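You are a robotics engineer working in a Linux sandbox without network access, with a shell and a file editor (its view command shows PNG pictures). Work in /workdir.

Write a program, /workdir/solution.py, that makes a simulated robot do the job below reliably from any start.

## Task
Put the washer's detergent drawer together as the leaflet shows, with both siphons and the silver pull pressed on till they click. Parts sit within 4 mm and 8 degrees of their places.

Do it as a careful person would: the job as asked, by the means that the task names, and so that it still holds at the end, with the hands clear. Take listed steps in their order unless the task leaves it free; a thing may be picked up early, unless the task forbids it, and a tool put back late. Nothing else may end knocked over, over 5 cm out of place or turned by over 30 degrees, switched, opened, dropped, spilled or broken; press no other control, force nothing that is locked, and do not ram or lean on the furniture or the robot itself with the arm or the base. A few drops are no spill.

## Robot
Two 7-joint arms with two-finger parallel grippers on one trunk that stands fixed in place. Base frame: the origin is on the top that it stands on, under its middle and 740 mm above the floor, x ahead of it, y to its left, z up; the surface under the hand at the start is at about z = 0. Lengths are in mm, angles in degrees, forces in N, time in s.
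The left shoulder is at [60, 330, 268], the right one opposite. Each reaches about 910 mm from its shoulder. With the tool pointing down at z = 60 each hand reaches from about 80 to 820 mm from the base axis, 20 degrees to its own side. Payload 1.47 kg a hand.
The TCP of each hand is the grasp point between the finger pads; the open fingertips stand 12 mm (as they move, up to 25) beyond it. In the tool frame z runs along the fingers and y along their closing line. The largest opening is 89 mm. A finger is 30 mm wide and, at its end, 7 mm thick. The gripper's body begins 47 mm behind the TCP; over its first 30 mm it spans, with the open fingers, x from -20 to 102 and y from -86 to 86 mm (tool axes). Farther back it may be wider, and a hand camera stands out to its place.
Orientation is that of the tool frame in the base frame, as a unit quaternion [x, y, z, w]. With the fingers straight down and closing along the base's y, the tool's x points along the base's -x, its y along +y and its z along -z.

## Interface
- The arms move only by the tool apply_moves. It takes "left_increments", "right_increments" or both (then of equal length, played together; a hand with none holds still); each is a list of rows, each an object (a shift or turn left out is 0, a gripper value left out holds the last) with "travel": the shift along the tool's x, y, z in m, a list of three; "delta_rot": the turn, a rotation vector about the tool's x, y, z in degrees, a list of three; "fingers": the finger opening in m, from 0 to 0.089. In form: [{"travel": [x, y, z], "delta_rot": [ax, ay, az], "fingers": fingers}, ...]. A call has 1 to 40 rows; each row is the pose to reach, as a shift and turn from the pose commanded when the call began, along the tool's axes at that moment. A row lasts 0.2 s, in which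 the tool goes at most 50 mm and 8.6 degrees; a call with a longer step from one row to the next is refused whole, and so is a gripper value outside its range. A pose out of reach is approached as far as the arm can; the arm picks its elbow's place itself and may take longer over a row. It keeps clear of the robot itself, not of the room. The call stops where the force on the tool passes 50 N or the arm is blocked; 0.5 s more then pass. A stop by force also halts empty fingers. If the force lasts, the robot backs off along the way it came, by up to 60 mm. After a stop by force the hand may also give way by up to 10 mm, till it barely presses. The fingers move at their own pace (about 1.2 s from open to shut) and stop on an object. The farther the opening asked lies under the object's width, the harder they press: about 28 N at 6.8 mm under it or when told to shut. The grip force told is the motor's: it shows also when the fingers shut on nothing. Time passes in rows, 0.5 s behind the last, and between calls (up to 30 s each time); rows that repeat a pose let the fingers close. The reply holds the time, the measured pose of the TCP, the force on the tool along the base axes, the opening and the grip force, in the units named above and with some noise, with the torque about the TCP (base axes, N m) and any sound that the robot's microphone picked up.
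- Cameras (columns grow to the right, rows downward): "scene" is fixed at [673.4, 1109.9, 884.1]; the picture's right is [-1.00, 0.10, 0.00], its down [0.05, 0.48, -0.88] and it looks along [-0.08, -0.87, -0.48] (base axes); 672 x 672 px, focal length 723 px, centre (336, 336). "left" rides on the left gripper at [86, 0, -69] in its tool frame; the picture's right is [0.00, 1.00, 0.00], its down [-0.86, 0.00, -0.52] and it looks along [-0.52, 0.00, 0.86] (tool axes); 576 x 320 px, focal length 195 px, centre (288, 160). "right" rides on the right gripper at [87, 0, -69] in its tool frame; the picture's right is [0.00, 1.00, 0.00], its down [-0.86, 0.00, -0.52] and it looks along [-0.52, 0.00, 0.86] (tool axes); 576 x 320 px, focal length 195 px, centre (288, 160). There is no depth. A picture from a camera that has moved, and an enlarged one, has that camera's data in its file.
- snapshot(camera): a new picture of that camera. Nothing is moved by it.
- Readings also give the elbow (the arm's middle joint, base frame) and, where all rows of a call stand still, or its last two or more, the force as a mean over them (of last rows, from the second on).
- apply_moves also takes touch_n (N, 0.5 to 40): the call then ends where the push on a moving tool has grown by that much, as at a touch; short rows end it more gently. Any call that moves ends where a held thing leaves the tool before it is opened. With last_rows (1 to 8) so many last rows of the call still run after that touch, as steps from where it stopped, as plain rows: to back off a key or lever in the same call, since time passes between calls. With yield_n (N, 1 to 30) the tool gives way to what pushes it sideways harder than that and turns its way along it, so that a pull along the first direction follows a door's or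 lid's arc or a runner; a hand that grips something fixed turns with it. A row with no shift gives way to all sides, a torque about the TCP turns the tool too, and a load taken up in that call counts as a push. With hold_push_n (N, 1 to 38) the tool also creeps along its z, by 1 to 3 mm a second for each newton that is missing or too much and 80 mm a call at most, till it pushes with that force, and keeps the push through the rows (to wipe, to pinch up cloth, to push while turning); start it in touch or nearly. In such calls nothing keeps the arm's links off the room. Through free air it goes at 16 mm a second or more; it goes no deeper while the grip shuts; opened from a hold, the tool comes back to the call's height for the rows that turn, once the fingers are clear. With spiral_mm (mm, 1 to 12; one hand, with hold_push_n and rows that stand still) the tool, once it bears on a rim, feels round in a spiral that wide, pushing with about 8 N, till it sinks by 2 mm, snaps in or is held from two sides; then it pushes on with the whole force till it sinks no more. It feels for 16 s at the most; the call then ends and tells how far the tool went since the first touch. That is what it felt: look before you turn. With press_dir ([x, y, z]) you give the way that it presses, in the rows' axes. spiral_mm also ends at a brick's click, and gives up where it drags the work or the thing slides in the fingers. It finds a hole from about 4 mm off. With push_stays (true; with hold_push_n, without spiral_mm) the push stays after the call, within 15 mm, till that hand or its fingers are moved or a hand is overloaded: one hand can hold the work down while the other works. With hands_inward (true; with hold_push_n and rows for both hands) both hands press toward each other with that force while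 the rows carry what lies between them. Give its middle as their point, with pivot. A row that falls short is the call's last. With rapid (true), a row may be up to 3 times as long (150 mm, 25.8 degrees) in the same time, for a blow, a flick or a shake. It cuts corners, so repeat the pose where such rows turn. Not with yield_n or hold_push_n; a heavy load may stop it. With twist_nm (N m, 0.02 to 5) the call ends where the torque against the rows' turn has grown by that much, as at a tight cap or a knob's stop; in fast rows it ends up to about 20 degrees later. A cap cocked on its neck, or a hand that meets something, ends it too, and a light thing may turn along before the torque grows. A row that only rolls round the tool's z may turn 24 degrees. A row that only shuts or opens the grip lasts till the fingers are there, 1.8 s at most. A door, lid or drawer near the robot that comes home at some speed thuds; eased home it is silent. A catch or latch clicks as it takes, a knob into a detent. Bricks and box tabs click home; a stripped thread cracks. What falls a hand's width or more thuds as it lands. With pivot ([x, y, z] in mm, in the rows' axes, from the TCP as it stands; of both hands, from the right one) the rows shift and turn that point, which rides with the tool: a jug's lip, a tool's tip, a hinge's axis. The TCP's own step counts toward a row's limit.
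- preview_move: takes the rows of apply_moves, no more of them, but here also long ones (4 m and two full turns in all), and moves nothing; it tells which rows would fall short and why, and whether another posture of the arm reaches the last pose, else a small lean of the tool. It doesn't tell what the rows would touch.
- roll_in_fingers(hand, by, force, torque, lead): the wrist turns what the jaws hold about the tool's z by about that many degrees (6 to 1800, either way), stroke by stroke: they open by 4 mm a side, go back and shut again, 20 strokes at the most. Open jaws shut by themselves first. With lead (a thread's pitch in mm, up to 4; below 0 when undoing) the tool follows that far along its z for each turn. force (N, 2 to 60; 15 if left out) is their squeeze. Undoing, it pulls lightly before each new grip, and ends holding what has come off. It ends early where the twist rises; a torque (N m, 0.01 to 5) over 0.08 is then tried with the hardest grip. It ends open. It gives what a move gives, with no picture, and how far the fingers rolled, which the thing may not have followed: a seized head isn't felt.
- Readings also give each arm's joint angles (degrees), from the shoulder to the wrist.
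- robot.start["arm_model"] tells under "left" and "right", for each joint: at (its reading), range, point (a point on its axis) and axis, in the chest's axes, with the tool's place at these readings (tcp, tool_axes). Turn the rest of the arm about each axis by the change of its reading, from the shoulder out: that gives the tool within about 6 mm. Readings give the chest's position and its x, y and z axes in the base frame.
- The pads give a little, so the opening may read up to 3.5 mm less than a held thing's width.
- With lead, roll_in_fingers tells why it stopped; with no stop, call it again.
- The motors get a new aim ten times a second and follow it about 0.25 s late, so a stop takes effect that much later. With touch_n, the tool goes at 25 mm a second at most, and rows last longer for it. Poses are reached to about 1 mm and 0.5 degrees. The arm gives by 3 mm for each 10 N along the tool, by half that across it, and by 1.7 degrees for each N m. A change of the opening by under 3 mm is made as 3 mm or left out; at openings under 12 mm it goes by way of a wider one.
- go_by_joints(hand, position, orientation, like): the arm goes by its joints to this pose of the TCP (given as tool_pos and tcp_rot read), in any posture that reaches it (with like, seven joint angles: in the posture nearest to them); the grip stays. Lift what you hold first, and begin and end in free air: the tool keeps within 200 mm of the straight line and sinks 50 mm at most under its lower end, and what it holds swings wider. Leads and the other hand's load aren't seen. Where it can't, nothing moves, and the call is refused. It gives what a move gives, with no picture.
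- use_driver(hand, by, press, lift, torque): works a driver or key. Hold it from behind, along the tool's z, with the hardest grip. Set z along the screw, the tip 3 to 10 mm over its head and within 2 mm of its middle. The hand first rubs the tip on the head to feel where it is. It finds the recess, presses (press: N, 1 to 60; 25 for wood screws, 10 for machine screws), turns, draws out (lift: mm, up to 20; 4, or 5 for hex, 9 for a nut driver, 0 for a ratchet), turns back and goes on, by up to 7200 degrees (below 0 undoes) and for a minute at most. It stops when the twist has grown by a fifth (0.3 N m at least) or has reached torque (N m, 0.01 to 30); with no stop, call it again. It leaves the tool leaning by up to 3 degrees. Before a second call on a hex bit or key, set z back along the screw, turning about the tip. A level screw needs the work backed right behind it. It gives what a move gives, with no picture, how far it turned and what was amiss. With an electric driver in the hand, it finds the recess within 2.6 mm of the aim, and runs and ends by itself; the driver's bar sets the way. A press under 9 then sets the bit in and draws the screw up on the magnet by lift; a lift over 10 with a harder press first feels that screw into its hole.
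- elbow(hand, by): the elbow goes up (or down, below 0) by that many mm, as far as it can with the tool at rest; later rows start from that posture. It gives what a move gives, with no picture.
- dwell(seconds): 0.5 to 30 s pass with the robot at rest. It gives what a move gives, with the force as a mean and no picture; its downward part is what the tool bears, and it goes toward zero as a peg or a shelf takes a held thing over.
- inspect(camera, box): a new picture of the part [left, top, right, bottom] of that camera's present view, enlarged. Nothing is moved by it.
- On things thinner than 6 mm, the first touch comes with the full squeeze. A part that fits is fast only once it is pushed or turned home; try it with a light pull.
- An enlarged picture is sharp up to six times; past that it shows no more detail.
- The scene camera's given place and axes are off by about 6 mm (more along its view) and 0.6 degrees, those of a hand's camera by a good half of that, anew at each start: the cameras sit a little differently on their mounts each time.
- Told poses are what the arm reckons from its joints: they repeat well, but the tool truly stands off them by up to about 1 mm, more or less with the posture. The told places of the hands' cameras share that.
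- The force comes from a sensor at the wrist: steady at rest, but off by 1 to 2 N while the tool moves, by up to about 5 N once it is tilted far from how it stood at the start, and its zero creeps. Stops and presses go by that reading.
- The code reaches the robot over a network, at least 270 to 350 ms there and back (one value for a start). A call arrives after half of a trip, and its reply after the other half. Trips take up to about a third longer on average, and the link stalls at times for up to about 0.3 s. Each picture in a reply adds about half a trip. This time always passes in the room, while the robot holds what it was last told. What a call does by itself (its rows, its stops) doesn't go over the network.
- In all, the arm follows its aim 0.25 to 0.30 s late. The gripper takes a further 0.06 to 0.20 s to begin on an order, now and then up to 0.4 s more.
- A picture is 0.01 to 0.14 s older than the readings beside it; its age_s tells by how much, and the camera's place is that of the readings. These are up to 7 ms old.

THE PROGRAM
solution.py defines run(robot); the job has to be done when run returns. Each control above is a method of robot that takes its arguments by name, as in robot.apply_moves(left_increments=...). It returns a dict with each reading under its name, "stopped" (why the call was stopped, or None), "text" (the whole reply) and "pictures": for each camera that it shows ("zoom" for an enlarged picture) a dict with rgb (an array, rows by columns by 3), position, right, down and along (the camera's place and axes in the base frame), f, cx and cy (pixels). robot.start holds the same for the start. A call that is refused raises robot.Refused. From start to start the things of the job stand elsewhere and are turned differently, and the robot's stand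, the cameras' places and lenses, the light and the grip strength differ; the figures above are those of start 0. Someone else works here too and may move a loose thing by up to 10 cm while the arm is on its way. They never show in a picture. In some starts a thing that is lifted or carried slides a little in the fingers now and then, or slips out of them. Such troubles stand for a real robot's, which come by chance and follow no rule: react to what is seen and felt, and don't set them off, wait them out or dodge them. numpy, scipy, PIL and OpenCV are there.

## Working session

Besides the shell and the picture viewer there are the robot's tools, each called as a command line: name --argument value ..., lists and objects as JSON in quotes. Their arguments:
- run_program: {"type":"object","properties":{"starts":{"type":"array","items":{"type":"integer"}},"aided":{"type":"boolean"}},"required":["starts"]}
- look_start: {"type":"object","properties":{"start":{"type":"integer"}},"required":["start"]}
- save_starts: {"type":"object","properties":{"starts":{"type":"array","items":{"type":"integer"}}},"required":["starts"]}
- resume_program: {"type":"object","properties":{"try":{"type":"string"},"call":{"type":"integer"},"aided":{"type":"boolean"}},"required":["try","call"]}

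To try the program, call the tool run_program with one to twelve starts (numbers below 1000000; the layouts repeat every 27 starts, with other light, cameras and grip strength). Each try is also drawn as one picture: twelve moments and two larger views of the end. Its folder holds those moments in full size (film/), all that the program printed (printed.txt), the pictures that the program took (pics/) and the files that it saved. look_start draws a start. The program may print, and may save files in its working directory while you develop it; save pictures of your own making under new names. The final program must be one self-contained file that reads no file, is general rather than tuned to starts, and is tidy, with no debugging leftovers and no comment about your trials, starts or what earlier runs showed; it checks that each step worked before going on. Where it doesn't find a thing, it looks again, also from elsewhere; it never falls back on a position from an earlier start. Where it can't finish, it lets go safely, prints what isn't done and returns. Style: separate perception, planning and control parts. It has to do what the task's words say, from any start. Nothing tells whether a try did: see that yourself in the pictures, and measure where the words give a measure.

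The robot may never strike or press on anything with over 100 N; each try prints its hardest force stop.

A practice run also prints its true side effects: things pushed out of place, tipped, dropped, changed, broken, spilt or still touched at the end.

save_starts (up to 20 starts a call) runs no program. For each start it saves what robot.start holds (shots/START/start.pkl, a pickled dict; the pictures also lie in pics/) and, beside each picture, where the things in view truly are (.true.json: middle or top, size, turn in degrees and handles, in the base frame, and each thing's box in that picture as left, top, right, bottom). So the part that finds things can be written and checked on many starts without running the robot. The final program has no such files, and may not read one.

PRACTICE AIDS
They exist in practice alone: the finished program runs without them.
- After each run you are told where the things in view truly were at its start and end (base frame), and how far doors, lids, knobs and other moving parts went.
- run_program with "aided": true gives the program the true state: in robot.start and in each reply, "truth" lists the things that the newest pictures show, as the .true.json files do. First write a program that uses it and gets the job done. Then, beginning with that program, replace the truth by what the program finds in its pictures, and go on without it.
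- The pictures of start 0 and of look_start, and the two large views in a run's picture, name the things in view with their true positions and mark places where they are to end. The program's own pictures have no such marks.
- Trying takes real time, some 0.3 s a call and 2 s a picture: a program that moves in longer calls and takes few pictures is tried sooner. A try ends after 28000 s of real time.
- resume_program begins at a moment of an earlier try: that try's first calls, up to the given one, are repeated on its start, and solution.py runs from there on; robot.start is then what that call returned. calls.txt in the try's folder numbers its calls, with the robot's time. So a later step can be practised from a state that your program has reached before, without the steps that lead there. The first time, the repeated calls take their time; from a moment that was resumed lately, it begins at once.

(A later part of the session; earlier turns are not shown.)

```bash
cd /workdir; cat src/look.py
```

```text
class Lookout:
    """Takes the cameras where they show the things, and keeps the scene up to date."""

    def __init__(self, arms, scene):
        self.arms, self.scene = arms, scene

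    def overview(self, aside=0):
        """Pictures of the whole table from high above."""
        views = []
        for hand, side in zip(self.arms.hands, (1, -1)):
            reach = self.arms.reach(hand)
            for x, y, z, pitch in ((430, 150, 480, -12), (620, 130, 450, -15), (630, 380, 440, -30)):
                camera = pose((x - aside, side * (y + aside), z), tool_down(180, pitch) @ CAMERA[:3, :3])
                tool = camera @ inverse(CAMERA)
                if self._go_to_any(reach, [(tool, reach.posture(tool)[0])]):
                    views.append(hand.picture())
        return views

    def _go_to_any(self, reach, stations):
        """Takes the hand to the first of the stations that it gets to."""
        for tool, posture in itertools.islice(stations, 3):
            if posture is not None and reach.route(tool, posture, reach.hand.skin(NARROW)):
                self.arms.go(reach, tool, posture, NARROW)
                return True
        return False

    def circle(self, hand, thing, distance, count, variety=-0.1):
        """Takes a hand round a thing, and counts off each place from which its camera shows it."""
        reach, others, earlier = self.arms.reach(hand), self.scene.known(thing), []
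        top = apply(thing.pose, thing.shape.skin)
        top = top[top[:, 2] >= np.median(top[:, 2])][::max(1, len(top) // 60)]

        def hiding(eye):
            hidden = [t.shape.pierced(apply(inverse(t.pose), eye), apply(inverse(t.pose), top + 2 * Z)) for t in others]
            return np.any(hidden, axis=0).mean() > 0.35

        for _ in range(count):
            stations = plan_view(reach, thing.middle, distance, earlier, hand.skin(NARROW), hiding, variety)
            if self._go_to_any(reach, stations):
                earlier.append(hand.tool @ CAMERA)
                yield len(earlier)

    def around(self, thing, distance, count=3, margin=np.inf):
        """Pictures of a thing from several sides, with as much of a margin around it as the camera sees."""
        hand = self.arms.nearest(thing.middle)
        return [hand.picture(thing.middle, thing.shape.radius + margin)
                for _ in self.circle(hand, thing, distance, count)]

    def find(self, thing, views, centre=TABLE_MIDDLE, radius=550, enough=0.3):
        """Searches pictures for a thing and notes it if they bear it out well enough."""
        floors = (4, 40) if isinstance(thing, Part) and radius < 200 else (4,) if isinstance(thing, Part) else (0,)
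        hints = [] if thing.pose is None else [thing.pose]
        at, share = search(thing, views, centre, radius, self.scene.known(thing), floors, hints) if views else (None, 0)
        log("find", thing.name, radius, share, [round(r[0], 2) for r in DEBUG[:4]], truth(thing, at))  # dev
        if share > enough:
            self.scene.put(thing, at)
        return share

    def calibrate(self, hand):
        """Learns from the shell how the hand's camera sits and what white looks like in it."""
        shell = self.scene.shell
        for distance in (260, 290, 240):
            wide, close = [], []
            for _ in self.circle(hand, shell, distance, 4, 0.3):
                wide.append(hand.picture())
                if np.linalg.norm(wide[-1].camera[:3, 3] - shell.middle) > 300:
                    close.append(hand.picture(shell.middle, shell.shape.radius))
            reaches = 6, 6, 4, 4, 2.5, 2.5, 1.5, 1, 0.7, 0.5, 0.4
            at = fit(shell.shape, shell.pose, wide + close, FLAT, reaches, hands=[hand])
            shares = [support(shell.shape, at, [view])[0] for view in wide]
            log("calibrate", hand.name, shares, twist_between(np.eye(4), hand.mount), truth(shell, at))  # dev
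            if len(wide) > 2 and min(shares) > 0.32 and np.mean(shares) > 0.4:
                self.scene.put(shell, at)
                whites = [view.chroma()[view.silhouette(shell.shape.solids, at, 0) & view.clear] for view in wide]
                hand.white = np.median(np.vstack(whites), axis=0)
                return wide
            hand.mount = np.eye(4)
            self.find(shell, self.around(shell, 330, 2), shell.middle, 200)
        raise Setback(f"the {hand.name} camera doesn't show the shell well")

    def survey(self):
        """Finds everything on the table."""
        scene, overview = self.scene, []
        large = *scene.boards, scene.shell, scene.leaflet
        for aside in (0, 70):
            overview += self.overview(aside)
            if min([self.find(thing, overview, enough=0.15) for thing in large]) > 0.3:
                break
        for thing in large:
            if thing.pose is None:
                raise Setback(f"the {thing.name} isn't to be seen")
        for hand in self.arms.hands:
            self.arms.choose_home(hand)
        views = []
        for hand in reversed(self.arms.hands):
            views += self.calibrate(hand)
            for board in scene.boards:
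                if hand is self.arms.nearest(board.middle):
                    views += self.around(board, 270)
        self._tell_boards_apart(views)
        self.find(scene.leaflet, overview, scene.leaflet.middle, 30)
        self.recheck(views, (*scene.boards, scene.leaflet))
        plainest_first = sorted(scene.parts, key=lambda part: (part.colour in COLOURLESS, part.colour != "white"))
        doubtful = [part for part in plainest_first if self.find(part, views, part.board.middle, 240) < 0.5
                    and self.find(part, views, *self.workplace()) < 0.55]
        for part in doubtful:
            self.locate(part)

    def workplace(self):
        """The places around which a part is most likely to lie, and how far around them."""
        return [thing.middle for thing in (*self.scene.boards, self.scene.shell)], 280

    def _tell_boards_apart(self, views):
        boards, others = self.scene.boards, self.scene.known(*self.scene.boards)
        places = [board.middle for board in boards]
        ways = [[search(board, views, place, 40, others, (0,)) for board, place in zip(boards, order)]
                for order in (places, places[::-1])]
        log("boards", [[share for _, share in way] for way in ways])  # dev
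        for board, (at, _) in zip(boards, max(ways, key=lambda way: sum(share for _, share in way))):
            board.pose = at

    def locate(self, thing, looker=None):
        """Looks closely at a thing; where it isn't, looks around that place and then farther and farther."""
        scene, loose, last = self.scene, isinstance(thing, Part), thing.pose
        for attempt in range(4):
            if attempt == 1 and last is not None:
                self.find(thing, self.around(thing, 280, margin=115), thing.middle, 170)
            elif attempt or last is None:
                places = *scene.boards, scene.shell
                views = [view for place in places for view in self.around(place, 220 + 40 * attempt)]
                if loose and attempt < 3:
                    self.find(thing, views, *self.workplace())
                else:
                    self.find(thing, views + (self.overview() if attempt > 2 else []))
            if thing.pose is not None:
                hand, place = looker if looker and not attempt else self.arms.nearest(thing.middle), thing.middle
                if self.examine(hand, thing, attempt):
                    thing.ghosts.clear()
                    return [hand.picture(), hand.other.picture()]
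                if loose and attempt:
                    thing.ghosts.append(place)
                scene.put(thing, last)
        raise Setback(f"the {thing.name} isn't to be seen")

    def examine(self, hand, thing, failures):
        """Whether enlarged pictures from several sides show a thing near where it is thought to be."""
        stations = self.circle(hand, thing, max(190, 2.2 * thing.shape.radius), 6)
        close = [hand.picture(thing.middle, thing.shape.radius + 24) for _ in itertools.islice(stations, 3)]
        if not isinstance(thing, Part):
            return self.find(thing, close, thing.middle, 130) > 0.42
        if self.find(thing, close, thing.middle, 38) < (0.6 if failures == 0 or thing.colour == "dark" else 0.52):
            return False
        while thing.mark and (thing.carried or thing.mark == "hooks" or thing.pose[2, 2] < 0.9):
            thing.pose, sure = right_way_round(thing, thing.pose, close, self.scene.known(thing))
            if sure or not next(stations, None):
                break
            close.append(hand.picture(thing.middle, thing.shape.radius + 8))
        return True

    def recheck(self, views, things):
        """Follows those of the things that the pictures no longer show in their places."""
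        for thing in things:
            share, count = support(thing.shape, thing.pose, views, self.scene.known(thing), 1.5)
            log("recheck" if count <= 40 or share >= 0.33 else "MOVED", thing.name, share, count, truth(thing, thing.pose))  # dev
            if count > 40 and share < 0.33:
                if isinstance(thing, Part):
                    self.find(thing, views, thing.middle, 130, 0.55)
                else:
                    self.locate(thing)

    def glance(self, hand, part, play):
        """A part's pose as one picture from where the hand is corrects it, or None if it isn't there."""
        view = hand.picture(part.middle, part.shape.radius + 10)
        at, share = refit(part.shape, part.pose, view, play, self.scene.known(part))
        log("glance", part.name, share, twist_between(part.pose, at), truth(part, at))  # dev
        return at if share > 0.42 else None

    def confirm(self, hand, part):
        """Makes sure that a part still lies under the hand that has come for it, unless it is hidden from there."""
        view, others = hand.picture(part.middle, part.shape.radius + 8), self.scene.known(part)
        log("in view", support(part.shape, part.pose, [view], others)[1])  # dev
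        if support(part.shape, part.pose, [view], others)[1] > 15:
            at, share = refit(part.shape, part.pose, view, (1.2, 1.2, 0.7, 0.7, 0.7, 1), others)
            log("confirm", part.name, share, twist_between(part.pose, at), truth(part, at))  # dev
            if share < 0.42:
                raise Setback("it is no longer there")
            part.pose = at

    def offered(self, taker, part):
        """The pose of the part that the other hand holds out."""
        view = taker.picture(part.middle, part.shape.radius + 8)
        at, share = fit_offered(part, view, taker.other.tool, self.scene.known())
        log("offered", part.name, share, twist_between(part.pose, at), truth(part, at))  # dev
        if share < 0.42:
            raise Setback("the other hand doesn't see it")
        return at

    def follow(self, hand, base, target):
        """Corrects the poses of the shell and of a base that hangs on it by one picture; tells if they are there."""
        scene, shell, view = self.scene, self.scene.shell, hand.picture(target, 105)
        at, share = refit(shell.shape, shell.pose, view, (3, 3, 0.4, 0.1, 0.1, 0.7), scene.known(shell), reach=6)
        log("follow shell", share, twist_between(shell.pose, at), truth(shell, at))  # dev
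        if share > 0.28 and base is not shell:
            scene.put(shell, at)
            at, share = fit_hung(base, view, scene.known(base))
            log("follow", base.name, share, twist_between(base.pose, at), truth(base, at))  # dev
        if share > 0.28:
            scene.put(base, at)
        return share > 0.28

    def held(self, hand):
        """Where the tool is in the frame of the part that it holds."""
        part, grip = hand.part, hand.grip
        view = hand.picture(part.middle, part.shape.radius + 4)
        hold, share = fit_held(part, view, grip.hold, grip.pinch.spot, self.scene.known())
        log("held", share, hand.width, twist_between(inverse(grip.hold) @ pose(part.shape.middle), inverse(hold) @ pose(part.shape.middle)), truth(part, hand.tool @ inverse(hold)))  # dev
        if not hand.pinches(grip.width):
            raise Setback("it is no longer in the fingers")
        if share < 0.45:
            return grip.hold
        distance, by = gap(hold, grip.hold)
        if by > 20:
            hand.bear(part, replace(grip, hold=hold, mishaps=grip.mishaps + 2))
            raise Setback("it has swung round in the fingers")
        if distance > 2 or by > 4:
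            hand.bear(part, replace(grip, hold=hold))
        return hold
```

```bash
cd /workdir; cp -r src src_ctx12a; cat src/job.py
```

```text
class Job:
    """Fits the parts one after the other."""

    def __init__(self, robot):
        self.scene = Scene()
        self.arms = Arms(robot, self.scene)
        self.lookout = Lookout(self.arms, self.scene)

    def prepare(self):
        self.arms.clear_the_way()
        self.lookout.survey()

    def fit_part(self, part):
        """Looks how things stand with a part and does what that calls for, till it is fitted."""
        setbacks = collections.Counter()
        for _ in range(20):
            if part.fitted or 6 in setbacks.values():
                break
            try:
                if hand := self.arms.loaded():
                    self.carry_on(hand)
                else:
                    self.step(part)
            except Setback as setback:
                print(f"The {part.name}: {setback}.")
                setbacks[str(setback)] += 1
                self.back_off()
        if not part.fitted:
            raise Setback(f"the {part.name} won't go in")

    def step(self, part):
        scene, lookout = self.scene, self.lookout
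        views = lookout.locate(part)
        lookout.recheck(views, [thing for thing in scene.known(part) if not getattr(thing, "fitted", False)])
        hand = views[0].hand
        if np.linalg.norm(part.middle - apply(part.base.pose, part.seat)) < 120 and part.misfit()[2] < 25:
            lookout.locate(scene.shell, hand)
        if part.seated() and part.clicked == part.clicks:
            part.fitted = True
        elif part.engaged() and not part.stuck:
            self.press(part, hand)
        elif transfer := plan_transfer(self.arms.reaches(hand, part), part):
            log("plan", describe(transfer))  # dev
            self.take(part, transfer)
            if transfer.leaving:
                self.deliver(transfer.reach, transfer.leaving)
            elif not self.hand_over(transfer.reach.hand):
                self.set_down(transfer.reach.hand)
        else:
            self.drag(part, hand)

    def carry_on(self, hand):
        """Brings what a hand holds to its seat, by way of the other hand if need be; failing that, sets it down."""
        part = hand.part
        if hand.grip.mishaps >= 3:
            return self.set_down(hand)
        if hand.grip.mishaps:
            for thing in dict.fromkeys((self.scene.shell, part.base)):
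                self.lookout.locate(thing)
            self.lookout.held(hand)
        reach = self.arms.reach(hand)
        if lean(hand.grip, np.eye(4)) < 70 and (berth := plan_seating(reach, part, hand.grip)):
            self.deliver(reach, berth)
        elif not self.hand_over(hand):
            self.set_down(hand)

    def back_off(self):
        """Lifts the hands out from among the things; a part that has left the fingers is taken to lie below them."""
        for hand in self.arms.hands:
            if (part := hand.part) and not hand.pinches(hand.grip.width):
                hand.forget_load()
                part.pose = shifted(part.pose, min(35 - part.middle[2], 0) * Z)
            if hand.part:
                hand.grip.mishaps += 1
            lowest = apply(hand.tool, hand.skin())[:, 2].min()
            if lowest < TRAVEL_HEIGHT:
                hand.rise(TRAVEL_HEIGHT + 5 - lowest, 8)

    def take(self, part, transfer):
        """Closes the fingers on a part and lifts it."""
        reach, grip, berth = transfer.reach, transfer.grip, transfer.taking
        hand, closing, tip = reach.hand, berth.tool[:3, 1], [fingertip(grip.width) * Z]
        top = apply(part.pose, part.shape.skin)[:, 2].max()
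        lowest = apply(berth.tool, hand_skin(berth.opening, True))[:, 2].min()
        above = (top + 10 - lowest) * unit(Z - closing[2] * closing)
        self.arms.go(reach, shifted(berth.tool, above), berth.posture, berth.opening)
        self.lookout.confirm(hand, part)
        goal = part.pose @ grip.skew @ grip.hold
        part.tried.append(goal)
        hand.settle(shifted(goal, above), tip, 0.8)
        hand.slide(goal, 3, touch_n=5)
        log("down", twist_between(hand.tool, goal))  # dev
        if gap(hand.tool, goal)[0] > 2.5:
            raise Setback("the fingers met something")
        if grip.skims:
            hand.set_fingers(grip.opening(3))
            hand.rise(-10, 0.6, touch_n=3.5)
            log("skim", twist_between(hand.tool, goal), hand.force)  # dev
        slack = apply(inverse(goal), hand.tool[:3, 3]) * (1, 0, 1)
        hand.set_fingers(0)
        log("shut", hand.width, hand.force)  # dev
        if not hand.pinches(grip.width):
            hand.set_fingers(berth.opening)
            raise Setback("the fingers missed it")
        hand.bear(part, replace(grip, hold=grip.hold @ pose(slack)))
        part.clicked = part.stuck = False
        if reason := hand.rise(45, 8):
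            raise Setback(f"the lift was {reason}")
        self.lookout.held(hand)

    def hand_over(self, giver):
        """Passes the held part to the other hand in the air; tells whether there is a way to."""
        part, taker = giver.part, giver.other
        reaches = self.arms.reaches(giver, part)
        meeting = plan_handover(*reaches, part, giver.grip)
        if not meeting:
            return False
        log("meeting", meeting.giving.tool[:3, 3], meeting.giving.tool[:3, 2], meeting.waiting.tool[:3, 2], meeting.grip.width, lean(meeting.grip, np.eye(4)), meeting.cost)  # dev
        self.arms.go(reaches[0], meeting.giving.tool, meeting.giving.posture)
        giver.bear(part, replace(giver.grip, hold=self.lookout.held(giver)))
        self.arms.go_beside(taker, meeting.waiting)
        try:
            self.receive(taker, part, meeting.grip)
        finally:
            empty, berth = (giver, meeting.giving) if taker.part else (taker, meeting.waiting)
            empty.set_fingers(berth.opening)
            empty.slide(empty.tool @ pose(-stand_off(part) * Z), 8)
        self.lookout.held(taker)
        return True

    def receive(self, taker, part, grip):
        """Closes the fingers on a part that the other hand holds out."""
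        depth = fingertip(taker.width) - apply(inverse(grip.hold), part.shape.skin)[:, 2].min()
        before = grip.hold @ pose(-(depth + 8) * Z)
        if taker.slide(part.pose @ before, 5, touch_n=8):
            raise Setback("something is in the other hand's way")
        at = self.lookout.offered(taker, part)
        taker.run([twist_between(taker.tool, at @ before)] * 2)
        taker.slide(at @ grip.hold, 3, touch_n=5)
        log("over", twist_between(taker.tool, at @ grip.hold), taker.force)  # dev
        if gap(taker.tool, at @ grip.hold)[0] > 2.5:
            raise Setback("the other hand's fingers met something")
        slack = apply(inverse(at @ grip.hold), taker.tool[:3, 3]) * (1, 0, 1)
        taker.set_fingers(0)
        log("shut", taker.width, taker.force)  # dev
        if not taker.pinches(grip.width):
            raise Setback("the other hand's fingers missed it")
        taker.other.forget_load()
        taker.bear(part, replace(grip, hold=grip.hold @ pose(slack)))

    def deliver(self, reach, berth):
        hand, part, snaps = reach.hand, reach.hand.part, reach.hand.snaps
        self.insert(reach, berth)
        part.clicked = part.clicks and hand.snaps > snaps
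        if part.clicks:
            self.press(part, hand)
        elif not part.mark or len(part.tried) == 1:  # one that may have tumbled is examined anew
            self.check(part, hand)

    def let_go(self, hand, opening):
        hand.forget_load()
        hand.set_fingers(opening)
        hand.rise(45, 8)

    def set_down(self, hand):
        """Lays the held part on a board."""
        part, reach = hand.part, self.arms.reach(hand)
        berth = plan_setting_down(reach, part, hand.grip, self.scene.boards)
        if not berth:
            raise Setback("there is no place for it")
        goal = berth.goal.pose
        self.arms.go_over(reach, goal @ hand.grip.hold, berth.posture)
        hold = self.lookout.held(hand)
        hand.settle(shifted(goal, 25 * Z) @ hold, apply(inverse(hold), [part.shape.middle]), 1.5)
        hand.slide(shifted(goal, -7 * Z) @ hold, 0.8, touch_n=2.5)
        log("set down", twist_between(hand.tool @ inverse(hold), goal), hand.force)  # dev
        self.let_go(hand, berth.opening)
        part.pose = goal

    def insert(self, reach, berth):
        """Lines a held part up over its seat by sight, lowers it in by touch and lets it go."""
        hand, part, base = reach.hand, reach.hand.part, reach.hand.part.base
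        in_base = pose(part.seat, base.pose[:3, :3].T @ berth.goal.pose[:3, :3])
        foot = [(x, y, 0) for x, y in itertools.product(*zip(part.shape.low[:2], part.shape.high[:2]))]
        self.arms.go_over(reach, berth.goal.pose @ hand.grip.hold, berth.posture)
        for look in range(4):
            hold = self.lookout.held(hand)
            there = self.lookout.follow(hand, base, apply(base.pose, part.seat) + 30 * Z)
            if not there and hand.grip.mishaps < 2:  # after that it has been found anew, and is only hidden from here
                raise Setback(f"the {base.name} has moved")
            seat = base.pose @ in_base
            aim = base.pose @ shifted(in_base, (part.lead_in + 3) * Z + np.multiply(part.stand_off, look == 0)) @ hold
            miss = np.abs(apply(aim @ inverse(hold), foot) - apply(hand.tool @ inverse(hold), foot))[:, :2].max()
            hand.settle(aim, apply(inverse(hold), foot), 0.3 if look else 0.8)
            if look and miss < 1.5:
                break

        def height():
            return (hand.tool @ inverse(hold))[2, 3] - seat[2, 3]

        if not hand.rise(-9, 0.8, touch_n=3):
            log("lead", height(), hand.force, twist_between(hand.tool @ inverse(hold), seat))  # dev
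            hand.rise(berth.drop - 1 - height(), 1.2, touch_n=4)
        log("in", height(), hand.force, twist_between(hand.tool @ inverse(hold), seat))  # dev
        entered = max(berth.drop + 3.5, part.guided)
        if height() > entered and part.clicks and hand.pinches(hand.grip.width):
            hand.run([STILL] * 2, hold_push_n=8, spiral_mm=3, press_dir=(-Z @ hand.tool[:3, :3]).tolist())
            log("SPIRAL", height(), twist_between(hand.tool @ inverse(hold), seat))  # dev
        if height() > entered or not hand.pinches(hand.grip.width):
            raise Setback("it doesn't find its way in")
        self.let_go(hand, berth.opening)
        part.pose = shifted(seat, max(height() - 45 - berth.drop, 0) * Z)

    def press(self, part, hand):
        """Presses a part home with the shut fingertips, harder and harder till it clicks."""
        crown = part.crown or (0, 0, part.shape.high[2])
        seat = part.base.pose @ pose(part.seat, part.base.pose[:3, :3].T @ part.pose[:3, :3])
        way = apply(seat, crown) - apply(part.pose, crown)
        headings = yaw_of(seat) + np.arange(0, 360, 45)
        for reach in self.arms.reaches(hand, part):
            if berth := plan_poke(reach, apply(part.pose, crown), headings, (0 * Z, way[2] * Z)):
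                break
        else:
            raise Setback("the fingers can't get at its top")
        hand, tip = reach.hand, [fingertip(0) * Z]
        self.arms.go(reach, shifted(berth.tool, 25 * Z), berth.posture, 0)
        at = self.lookout.glance(hand, part, (1, 1, 3, 1, 1, 1))
        if at is None:
            raise Setback("it isn't in its seat")
        berth.tool[:3, 3] += apply(at, crown) - apply(part.pose, crown)
        hand.settle(shifted(berth.tool, 10 * Z), tip, 0.8)

        def height():
            return apply(hand.tool, tip)[0, 2] - apply(seat, crown)[2]

        snaps, rest = hand.snaps, hand.force
        hand.rise(-height() - 4, 1.2, touch_n=4)
        log("touch", height(), hand.force)  # dev
        limit = 42 if part.clicks and not part.clicked else 15
        for _ in range(16):
            missing = limit - (hand.force - rest)[2]
            if missing < 3 or hand.snaps > snaps or hand.rise(-min(2.5, missing / 5), 1.0):
                break
            log("press", height(), hand.force)  # dev
        part.clicked = part.clicks and (part.clicked or hand.snaps > snaps or (missing < 3 and height() < 2))
        part.stuck = not part.clicked if part.clicks else height() > 3.5
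        hand.run([up * UPWARD for up in (4, 8, 14, 25, 40, 55)])
        part.pose = seat
        self.check(part, hand)

    def check(self, part, hand):
        """Notes the part as fitted if the pictures from where the hand is show it in its seat."""
        local = inverse(part.base.pose) @ part.pose
        if self.lookout.follow(hand, part.base, part.middle):
            part.pose = part.base.pose @ local
            at = self.lookout.glance(hand, part, (0.7, 0.7, 4, 1.5, 1.5, 1))
            if at is not None:
                part.pose = at
                part.fitted = part.seated() and part.clicked == part.clicks
        log("CHECK", part.name, part.fitted, list(part.misfit()))  # dev

    def drag(self, part, hand):
        """Presses lightly on a part that can't be taken hold of, and draws it to where there is more room."""
        for reach in self.arms.reaches(hand, part):
            berth, way = plan_dragging(reach, part)
            if berth:
                hand = reach.hand
                self.arms.go(reach, shifted(berth.tool, 25 * Z), berth.posture, 0)
                self.lookout.confirm(hand, part)
                if not hand.rise(-30, 1.2, touch_n=3):
                    raise Setback("the fingers missed it")
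                log("DRAG", way, twist_between(hand.tool, berth.tool), hand.force)  # dev
                hand.slide(shifted(hand.tool, way), 2, hold_push_n=5)
                log("dragged", twist_between(hand.tool, berth.tool), hand.force)  # dev
                hand.rise(50, 8)
                part.pose = shifted(part.pose, way)
                return
        raise Setback("it can't be taken hold of")

    def inspect(self):
        """Looks at the drawer from several sides; a part that isn't seen in its seat no longer counts as fitted."""
        scene, shell = self.scene, self.scene.shell
        views = self.lookout.around(shell, 210, 4)
        if self.lookout.find(shell, views, shell.middle, 20) < 0.42:
            self.lookout.locate(shell)
            views = self.lookout.around(shell, 210, 4)
        for part in scene.parts:
            others = scene.known(part)
            part.pose = fit(part.shape, part.pose, views, (2, 2, 3, 2, 2, 2), (3, 2, 1.4, 1, 0.7, 0.5), others)
            part.fitted = part.fitted and support(part.shape, part.pose, views, others)[0] > 0.4 and part.seated()
            log("FINAL", part.name, part.fitted, support(part.shape, part.pose, views, others)[0], list(part.misfit()))  # dev

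    def withdraw(self):
        """Sets down what is still held and takes the hands clear."""
        for hand in self.arms.hands:
            with contextlib.suppress(Setback):
                if hand.part:
                    self.set_down(hand)
            if hand.part:
                hand.rise(-apply(hand.tool, hand.skin())[:, 2].min(), 4, touch_n=3)
                self.let_go(hand, hand.width + 10)
            with contextlib.suppress(Setback):
                self.back_off()
                self.arms.park(hand)


def run(robot):
    job = Job(robot)
    parts = job.scene.parts
    try:
        job.prepare()
        for _ in range(3):
            for part in parts:
                job.fit_part(part)
            job.inspect()
            if all(part.fitted for part in parts):
                break
    except (Setback, robot.Refused) as trouble:
        print(f"Stopped: {trouble}.")
    job.withdraw()
    missing = [part.name for part in parts if not part.fitted]
    print(f"Not fitted: {', '.join(missing)}." if missing else "The drawer is put together.")
```

```bash
cd /workdir; cat src/grasp.py
```

```text
HANDOVER = 7.0  # what passing a part to the other hand costs, against steep tools, tight berths and strained postures


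@dataclass
class Grip:
    """A way to hold a part: the tool's pose in the part's frame, and the faces between the pads."""
    hold: np.ndarray
    pinch: Pinch
    cost: float = 0.0
    skims: bool = False  # the part is so flat that the fingertips have to feel for what it lies on
    plays: tuple = (8, 5, 3)  # how far each finger may stand off the part before it closes
    skew: np.ndarray = field(default_factory=pose)  # how the closing fingers turn the part, in its own frame
    mishaps: int = 0

    @property
    def width(self):
        return self.pinch.width

    @property
    def kind(self):
        return self.hold[:3, :3].round(2).tobytes(), self.pinch

    def opening(self, play):
        return round(np.clip(self.width + 2 * play, NARROW, FULL_OPENING))


@dataclass
class Goal:
    """A pose for a part, and the heights over it from which the part may be let go."""
    pose: np.ndarray
    cost: float = 0.0
    drops: tuple = (0,)


@dataclass
class Berth:
    """Where the tool stands to take a part, to let it go or to push it."""
    tool: np.ndarray
    opening: float
    cost: float
    goal: Goal = None
    drop: float = 0.0
    posture: np.ndarray = None


@dataclass
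class Transfer:
    """How an arm takes a part, and where it leaves it unless it passes it to the other hand."""
    reach: Reach
    grip: Grip
    taking: Berth
    leaving: Berth
    cost: float


@dataclass
class Meeting:
    """Where one hand holds a part out, and where the other waits to take it in a new grip."""
    giving: Berth
    waiting: Berth
    grip: Grip
    cost: float


def cheapest(options):
    return min(filter(None, options), key=lambda option: option.cost, default=None)


def lean(grip, at):
    """How far the tool leans when it holds a part that is in this pose."""
    return angle(at[:3, :3] @ grip.hold[:3, 2], -Z)


def finger_axes(part, pinch):
    """The tool's axes, in the part's frame, for each way to come at a pinch from above; and how awkward that way is."""
    up, any_side = part.pose[2, :3], part.twins > 2 and not pinch.axis[2]
    spins = np.degrees(np.arctan2(-up[0], up[1])) + np.arange(0, 180, 15) if any_side else [0]
    for spin, flip in itertools.product(spins, SIDES):
        closing = flip * turn(Z, spin) @ pinch.axis
        slope = abs(up @ closing)
        for roll in np.arange(-180, 180, 7.5) if slope < (0.3 if part.twins > 2 else 0.75) else ():
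            ahead = turn(closing, roll) @ (-Y if pinch.axis[2] else -Z)
            if (tilt := angle(ahead, -up)) < 63:
                yield np.c_[cross(closing, ahead), closing, ahead], (tilt / 35) ** 2 + 6 * slope


def grips(part):
    """The ways to take hold of a part as it lies; those like ways that were tried before cost more."""
    up, found = part.pose[2, :3], []
    for pinch in part.pinches:
        tip, height = fingertip(pinch.width), up @ pinch.spot - (part.shape.skin @ up).min()
        for axes, cost in finger_axes(part, pinch):
            tool = part.pose @ pose(pinch.spot - tip * axes[:, 2], axes)
            cost += pinch.cost + 3 * sum(np.max(gap(tool, earlier)) < 25 for earlier in part.tried)
            for depth, aside in itertools.product(pinch.depths, (0, -6, 6, -11, 11)):
                overlap = 0.6 * (max(pinch.depths) - depth) + (aside / 8) ** 2
                found.append(Grip(pose(pinch.spot + axes @ (aside, 0, depth - tip), axes), pinch, cost + overlap))
            if height < 8 and abs(up @ axes[:, 1]) < 0.15:
                corner = np.clip(-100 * up @ axes[:, 0], -15, 15), 0, tip
                hold = pose(pinch.spot + (4 - height) * up - axes @ corner, axes)
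                found.append(Grip(hold, pinch, cost + 2, skims=True))
    return found


def fishing_grips(part):
    """Grips for a part that is hemmed in: with hardly any play, or askew so that the closing fingers turn it square."""
    found = []
    for grip, by in itertools.product(grips(part), (0, -8, 8, -16, 16, -24, 24)):
        if not by or lean(grip, part.pose) < 10:
            skew = pose(grip.pinch.spot, turn(part.pose[2, :3], by)) @ pose(-np.array(grip.pinch.spot))
            found.append(replace(grip, cost=grip.cost + abs(by) / 8, plays=(8, 5, 3, 1.5), skew=skew))
    return found


def fits(part, grip, opening):
    """Whether the fingers go round the part at this opening, and shut on the faces that they are meant for."""
    def nearest(hold, points):
        points = apply(hold, points)
        near = np.linalg.norm(points - part.shape.middle, axis=1) < part.shape.radius + 9
        return part.shape.distance(points[near]).min(initial=9)

    return (nearest(grip.hold, hand_skin(round(grip.width + 3), True)) > 0.8
            and nearest(grip.skew @ grip.hold, hand_skin(opening)) >= min(grip.plays) / 2)


def roomiest(terrain, at, grip, suits=lambda opening: True):
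    """The berth at a part's pose with the opening that leaves the fingers most room, or None if there is no room."""
    options, tool = [], at @ grip.hold
    if not (spare := terrain.leeway(apply(tool, hand_skin(round(grip.width), True)))):
        return None
    for play in grip.plays:
        opening = grip.opening(play)
        room = min(play, spare, terrain.leeway(apply(tool, hand_skin(opening))))
        if room and suits(opening):
            options.append(Berth(tool, opening, 6 / room))
            if room == play:
                break
    return cheapest(options)


def reachable(reach, berth):
    """The berth with the arm's posture, if the arm gets there straight down from above."""
    posture, cost = reach.posture(berth.tool)
    if posture is None or reach.posture(shifted(berth.tool, 80 * Z), posture)[1] > 2.5:
        return None
    return replace(berth, posture=posture, cost=berth.cost + cost)


def takings(reach, part, options, rating=lambda grip: grip.cost, per_kind=3, per_pinch=np.inf):
    """Those of the grips in which an arm can take a part as it lies, with their berths, in the order of a rating."""
    found = collections.Counter()
    for grip in sorted((grip for grip in options if rating(grip) < np.inf), key=rating):
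        if found[grip.kind] < per_kind and found[grip.pinch] < per_pinch:
            berth = roomiest(reach.terrain, part.pose @ grip.skew, grip, functools.partial(fits, part, grip))
            if berth := berth and reachable(reach, berth):
                found.update((grip.kind, grip.pinch))
                yield grip, berth


def plan_leaving(reach, grip, goals):
    """The best berth from which a part that is held in this grip comes to one of the first goals within reach."""
    def berth_at(goal):
        options = []
        for drop in goal.drops:
            if berth := roomiest(reach.terrain, shifted(goal.pose, drop * Z), grip):
                options.append(replace(berth, goal=goal, drop=drop, cost=berth.cost + goal.cost + drop / 6))
                if berth.cost <= 2:
                    break
        return options and reachable(reach, cheapest(options))

    return cheapest(itertools.islice(filter(None, map(berth_at, goals)), 16))


def loaded_skin(part, grip):
    return np.vstack([hand_skin(round(grip.width)), apply(inverse(grip.hold), part.shape.skin)])


def seats(part):
    """The goals at which a part is fitted."""
    drops = tuple(range(0, max(int(part.lead_in) - 9, 1), 4))
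    return [Goal(part.base.pose @ pose(part.seat, turn(Z, spin)), 0, drops)
            for spin in np.linspace(0, 360, part.twins, endpoint=False)]


def plan_seating(reach, part, grip):
    """The best berth at a part's seat, if the arm can carry it there in this grip."""
    berth, home = plan_leaving(reach, grip, seats(part)), reach.hand.home
    origin = reach.arm.forward(home)[0], home
    return berth if berth and reach.route(berth.tool, berth.posture, loaded_skin(part, grip), origin) else None


def awkwardness(part, grip):
    """What it costs to fit a part in this grip, with a leaning tool or a camera that sees it at a grazing angle."""
    tilt, steepness = lean(grip, np.eye(4)), 30 if part.twins > 2 or part.pose[2, 2] < 0.5 else 15
    grazing = _ramp(unit(apply(grip.hold, CAMERA[:3, 3]))[2], 0.65, 0.3)
    return grip.cost + (tilt / steepness) ** 2 + 2 * grazing if tilt < 70 else np.inf


def plan_fitting(reach, part):
    """The best way for one arm to take a part straight to its seat."""
    found, rating = [], functools.partial(awkwardness, part)
    for count, (grip, taking) in enumerate(takings(reach, part, grips(part), rating)):
        if count > (30 if found else 90) or (found and rating(grip) + 2 > cheapest(found).cost):
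            break
        if leaving := plan_leaving(reach, grip, seats(part)):
            found.append(Transfer(reach, grip, taking, leaving, rating(grip) + taking.cost + leaving.cost))
    for transfer in sorted(found, key=lambda t: t.cost)[:4]:
        taking, leaving = transfer.taking, transfer.leaving
        if (reach.route(taking.tool, taking.posture, hand_skin(taking.opening))
                and reach.route(leaving.tool, leaving.posture, loaded_skin(part, transfer.grip),
                                (taking.tool, taking.posture))):
            return transfer
    return None


def apart(first, second):
    """Whether two hands keep clear of each other in these grips on one part, shut or a little open."""
    between = inverse(first.hold) @ second.hold
    return all(hand_shape(first.opening(a)).distance(apply(between, hand_skin(second.opening(b), tips_only))).min() > 4
               for a, b, tips_only in ((0, 0, True), (0, 6, False), (6, 0, False)))


def second_grips(part, held, rests, rating):
    """Grips for a second hand on a part that is held, with the tool upright in one of the part's ways of lying."""
    options = [grip for rest in rests for grip in grips(replace(part, pose=pose(rot=rest), tried=[]))
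               if not grip.skims and lean(grip, pose(rot=rest)) < 25]
    found, weighed = set(), collections.Counter()
    for grip in sorted((grip for grip in options if grip.hold[:3, 2] @ held.hold[:3, 2] < 0.4), key=rating):
        weighed[grip.pinch] += 1
        if weighed[grip.pinch] < 500 and grip.kind not in found and apart(held, grip):
            if fits(part, grip, grip.opening(6)):
                found.add(grip.kind)
                yield replace(grip, cost=rating(grip))


def seat_grips(reach, part, held):
    """The grips in which an arm can take a part over from the other hand and fit it."""
    rating = functools.partial(awkwardness, replace(part, pose=np.eye(4)))
    for grip in itertools.islice(second_grips(part, held, part.rests[:1], rating), 12):
        if leaving := plan_seating(reach, part, grip):
            yield replace(grip, cost=grip.cost + leaving.cost)


def stand_off(part):
    """How far a hand stands back from its grip on a part that the other holds."""
    return max(110, part.shape.radius + 45)


def meeting_poses(giver, part, held, grip):
    """Free poses in the air for a part that two hands hold, with each tool pointing inward and down."""
    first, second, options = held.hold[:3, 2], grip.hold[:3, 2], []
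    skins = np.vstack([apply(g.hold @ pose(-back * Z), hand_skin(g.opening(6))[::5]) for g in (held, grip)
                       for back in np.linspace(0, stand_off(part), 3)] + [part.shape.skin[::5]]) - part.shape.middle
    inward = -np.sign(giver.arm.shoulder[1]) * Y
    across = Rotation.align_vectors(inward, first - second)[0].as_matrix()
    for roll, slant, yaw in itertools.product(range(0, 360, 20), (0, -25, 25), (0, -25, 25)):
        rot = turn(Z, yaw) @ turn(X, slant) @ turn(Y, roll) @ across
        tools, lowest = np.stack([first, second]) @ rot.T, (skins @ rot[2]).min()
        if tools[:, 2].max() >= 0.1:
            continue
        for x, y, extra in itertools.product((450, 380, 520, 310), (0, -130, 130, -240, 240), (0, 70, 160)):
            middle = np.array([x, y, TRAVEL_HEIGHT + 15 + extra - lowest])
            strain = (abs(slant) + abs(yaw)) / 50 + np.linalg.norm(middle - (450, 0, 100)) / 100 + tools[:, 2].sum()
            options.append((strain, middle, rot))
    for _, middle, rot in sorted(options, key=lambda option: option[0]):
        if giver.terrain.headroom(middle + skins @ rot.T, 26) > 24:
            yield pose(middle - rot @ part.shape.middle, rot)


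def plan_meeting(giver, taker, part, held, grip, origin):
    """The best place for the arms to meet, with ways to it that are free."""
    back, found = pose(-stand_off(part) * Z), []
    for at in itertools.islice(meeting_poses(giver, part, held, grip), 500):
        tools = at @ held.hold, at @ grip.hold
        (offer, strain), (take, stretch) = giver.posture(tools[0]), taker.posture(tools[1])
        if np.isfinite(strain + stretch) and giver.posture(tools[0] @ back, offer)[1] < 2.5:
            waiting, beside = tools[1] @ back, Reach(taker.hand, taker.terrain, offer)
            wait, shift = beside.posture(waiting, take)
            if (shift < 2.5 and giver.route(tools[0], offer, loaded_skin(part, held), origin)
                    and beside.route(waiting, wait, hand_skin(grip.opening(6)))):
                found.append(Meeting(Berth(tools[0], held.opening(6), strain, posture=offer),
                                     Berth(waiting, grip.opening(6), stretch, posture=wait),
                                     grip, HANDOVER + grip.cost + (strain + stretch) / 2))
        if len(found) == 5:
            break
    return cheapest(found)


def plan_handover(giver, taker, part, held, origin=None, back=True):
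    """A meeting after which the other hand can fit the part or, if it may go `back`, return it in a better grip."""
    options = sorted(itertools.islice(seat_grips(taker, part, held), 4), key=lambda grip: grip.cost)
    if back:
        others = itertools.islice(second_grips(part, held, part.rests, lambda grip: grip.cost), 20)
        returns = (replace(grip, cost=grip.cost + HANDOVER) for grip in others if any(seat_grips(giver, part, grip)))
        options = itertools.chain(options, itertools.islice(returns, 4))
    return next(filter(None, (plan_meeting(giver, taker, part, held, grip, origin) for grip in options)), None)


def plan_passing(giver, taker, part, back):
    """A good way for one arm to take a part and pass it to the other."""
    options, found = takings(giver, part, grips(part), per_kind=2, per_pinch=12), []
    for grip, taking in sorted(options, key=lambda option: option[0].cost + option[1].cost)[:3 if back else None]:
        if found and (back or grip.cost + taking.cost + HANDOVER + 6 > cheapest(found).cost or len(found) > 12):
            break
        if giver.route(taking.tool, taking.posture, hand_skin(taking.opening)):
            if meeting := plan_handover(giver, taker, part, grip, (taking.tool, taking.posture), back):
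                found.append(Transfer(giver, grip, taking, None, grip.cost + taking.cost + meeting.cost))
    return cheapest(found)


def plan_fishing(reach, part):
    """The best way for an arm to get hold of a part at all, whatever it can do with it then."""
    options = itertools.islice(takings(reach, part, fishing_grips(part), per_kind=1), 20)
    return cheapest(Transfer(reach, grip, taking, None, grip.cost + taking.cost) for grip, taking in options)


def plan_transfer(reaches, part):
    """The best way to begin with a part; the second arm, or both of them, count where the first is awkward."""
    first, second = reaches
    best = plan_fitting(first, part)
    if not best or best.cost > 6:
        other = plan_fitting(second, part)
        best = cheapest([best, other and replace(other, cost=other.cost + 2)])
    for back in (False, True):
        if not best or best.cost > (2 + 2 * back) * HANDOVER:
            best = cheapest([best, plan_passing(first, second, part, back), plan_passing(second, first, part, back)])
    return best or plan_fishing(first, part) or plan_fishing(second, part)


def free_spots(terrain, part, rest, boards):
    """Goals at which a part lies on a board in a given way, those with most room around them first."""
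    goals, shape = [], part.shape
    ring = 50 * unit([v for v in itertools.product((-1, 0, 1), (-1, 0, 1), (0,))])
    for yaw in range(0, 360, 30):
        rot = turn(Z, yaw) @ rest
        body = (shape.skin[::3] - shape.middle) @ rot.T
        lift = -((shape.skin - shape.middle) @ rot[2]).min()
        for board, x, y in itertools.product(boards, range(-75, 76, 25), range(-100, 101, 25)):
            middle = np.r_[apply(board.pose, (x, y, 0))[:2], BOARD_TOP + lift]
            if terrain.height(middle + 1.2 * body).min() > BOARD_TOP - 1 > terrain.height(middle + body, 12).max() - 2:
                crowding = np.abs(terrain.height(middle + ring, 26) - BOARD_TOP).mean() / 10
                cost = crowding + np.hypot(x, y) / 100 + np.linalg.norm(middle - part.pose[:3, 3]) / 150
                goals.append(Goal(pose(middle - rot @ shape.middle, rot), cost, (0, 3, 6, 10)))
    return sorted(goals, key=lambda goal: goal.cost)


def plan_setting_down(reach, part, grip, boards):
    """A berth from which a held part comes to lie on a board: so that the tool leans least, or else as it hangs."""
    def tilt(rest):
        return lean(grip, pose(rot=rest))

    spins = [turn(Z, spin) for spin in np.linspace(0, 360, part.twins, endpoint=False)]
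    rests = sorted((min((rest @ spin for spin in spins), key=tilt) for rest in part.rests), key=tilt)
    for rest in (*(rest for rest in rests if tilt(rest) < 70), tool_down(0) @ grip.hold[:3, :3].T):
        if berth := plan_leaving(reach, grip, free_spots(reach.terrain, part, rest, boards)):
            return berth
    return None


def plan_poke(reach, tip, headings, path=(np.zeros(3),)):
    """The best berth for shut fingers that point down at a spot and go on by each of the path's shifts."""
    berths = []
    for heading in headings:
        tool = pose(tip + fingertip(0) * Z, tool_down(heading))
        room = min(reach.terrain.leeway(apply(shifted(tool, by), hand_skin(0))) for by in path)
        berths.append(room and reachable(reach, Berth(tool, 0, 6 / room)))
    return cheapest(berths)


def free_ways(terrain, part):
    """Level paths along which a part can be drawn, those that lead to most room first."""
    points, options = apply(part.pose, part.shape.skin), []
    ring = 0.6 * turn(Z, np.arange(0, 360, 20)[:, None]) @ X * part.shape.radius + part.middle

    def snags(by):
        return (terrain.height(points + by) > points[:, 2] + 3).sum()

    for heading, length in itertools.product(yaw_of(part.base.pose) + np.arange(0, 360, 15), (8, 16, 25, 35)):
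        path = np.linspace(0, length, length // 3 + 1)[:, None] * turn(Z, heading)[:, 0]
        out = part.middle - TABLE_MIDDLE
        safe = np.linalg.norm((out + path[-1])[:2] / (200, 500)) < 1.2 or path[-1] @ out < 0
        if safe and max(map(snags, path)) <= snags(path[0]) + 2:
            crowding = sum(np.minimum(terrain.height(ring + path[-1], margin), 40).mean() for margin in (8, 18, 26))
            options.append((crowding - length / 10, path))
    return [path for _, path in sorted(options, key=lambda option: option[0])]


def plan_dragging(reach, part):
    """A berth on top of a part that is hemmed in, and a level way from there to where the fingers get round it."""
    points, found = apply(part.pose, part.shape.skin), []
    ridge = points[points[:, 2] > points[:, 2].max() - 4]
    along = np.linalg.svd(ridge - ridge.mean(axis=0), full_matrices=False)[2][0]
    spots = [ridge.mean(axis=0) + k * part.shape.radius * along for k in (0, -0.4, 0.4)]
    headings = yaw_of(part.base.pose) + np.arange(0, 360, 45)
    for path in free_ways(reach.terrain, part):
        if len(found) < 6 and all(np.linalg.norm(path[-1] - way) > 7 for _, _, way in found):
            if berth := next(filter(None, (plan_poke(reach, spot, headings, path) for spot in spots)), None):
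                taking = plan_fishing(reach, replace(part, pose=shifted(part.pose, path[-1])))
                found.append((taking.cost if taking else 100, berth, path[-1]))
    return min(found, key=lambda option: option[0], default=(0, None, None))[1:]
```

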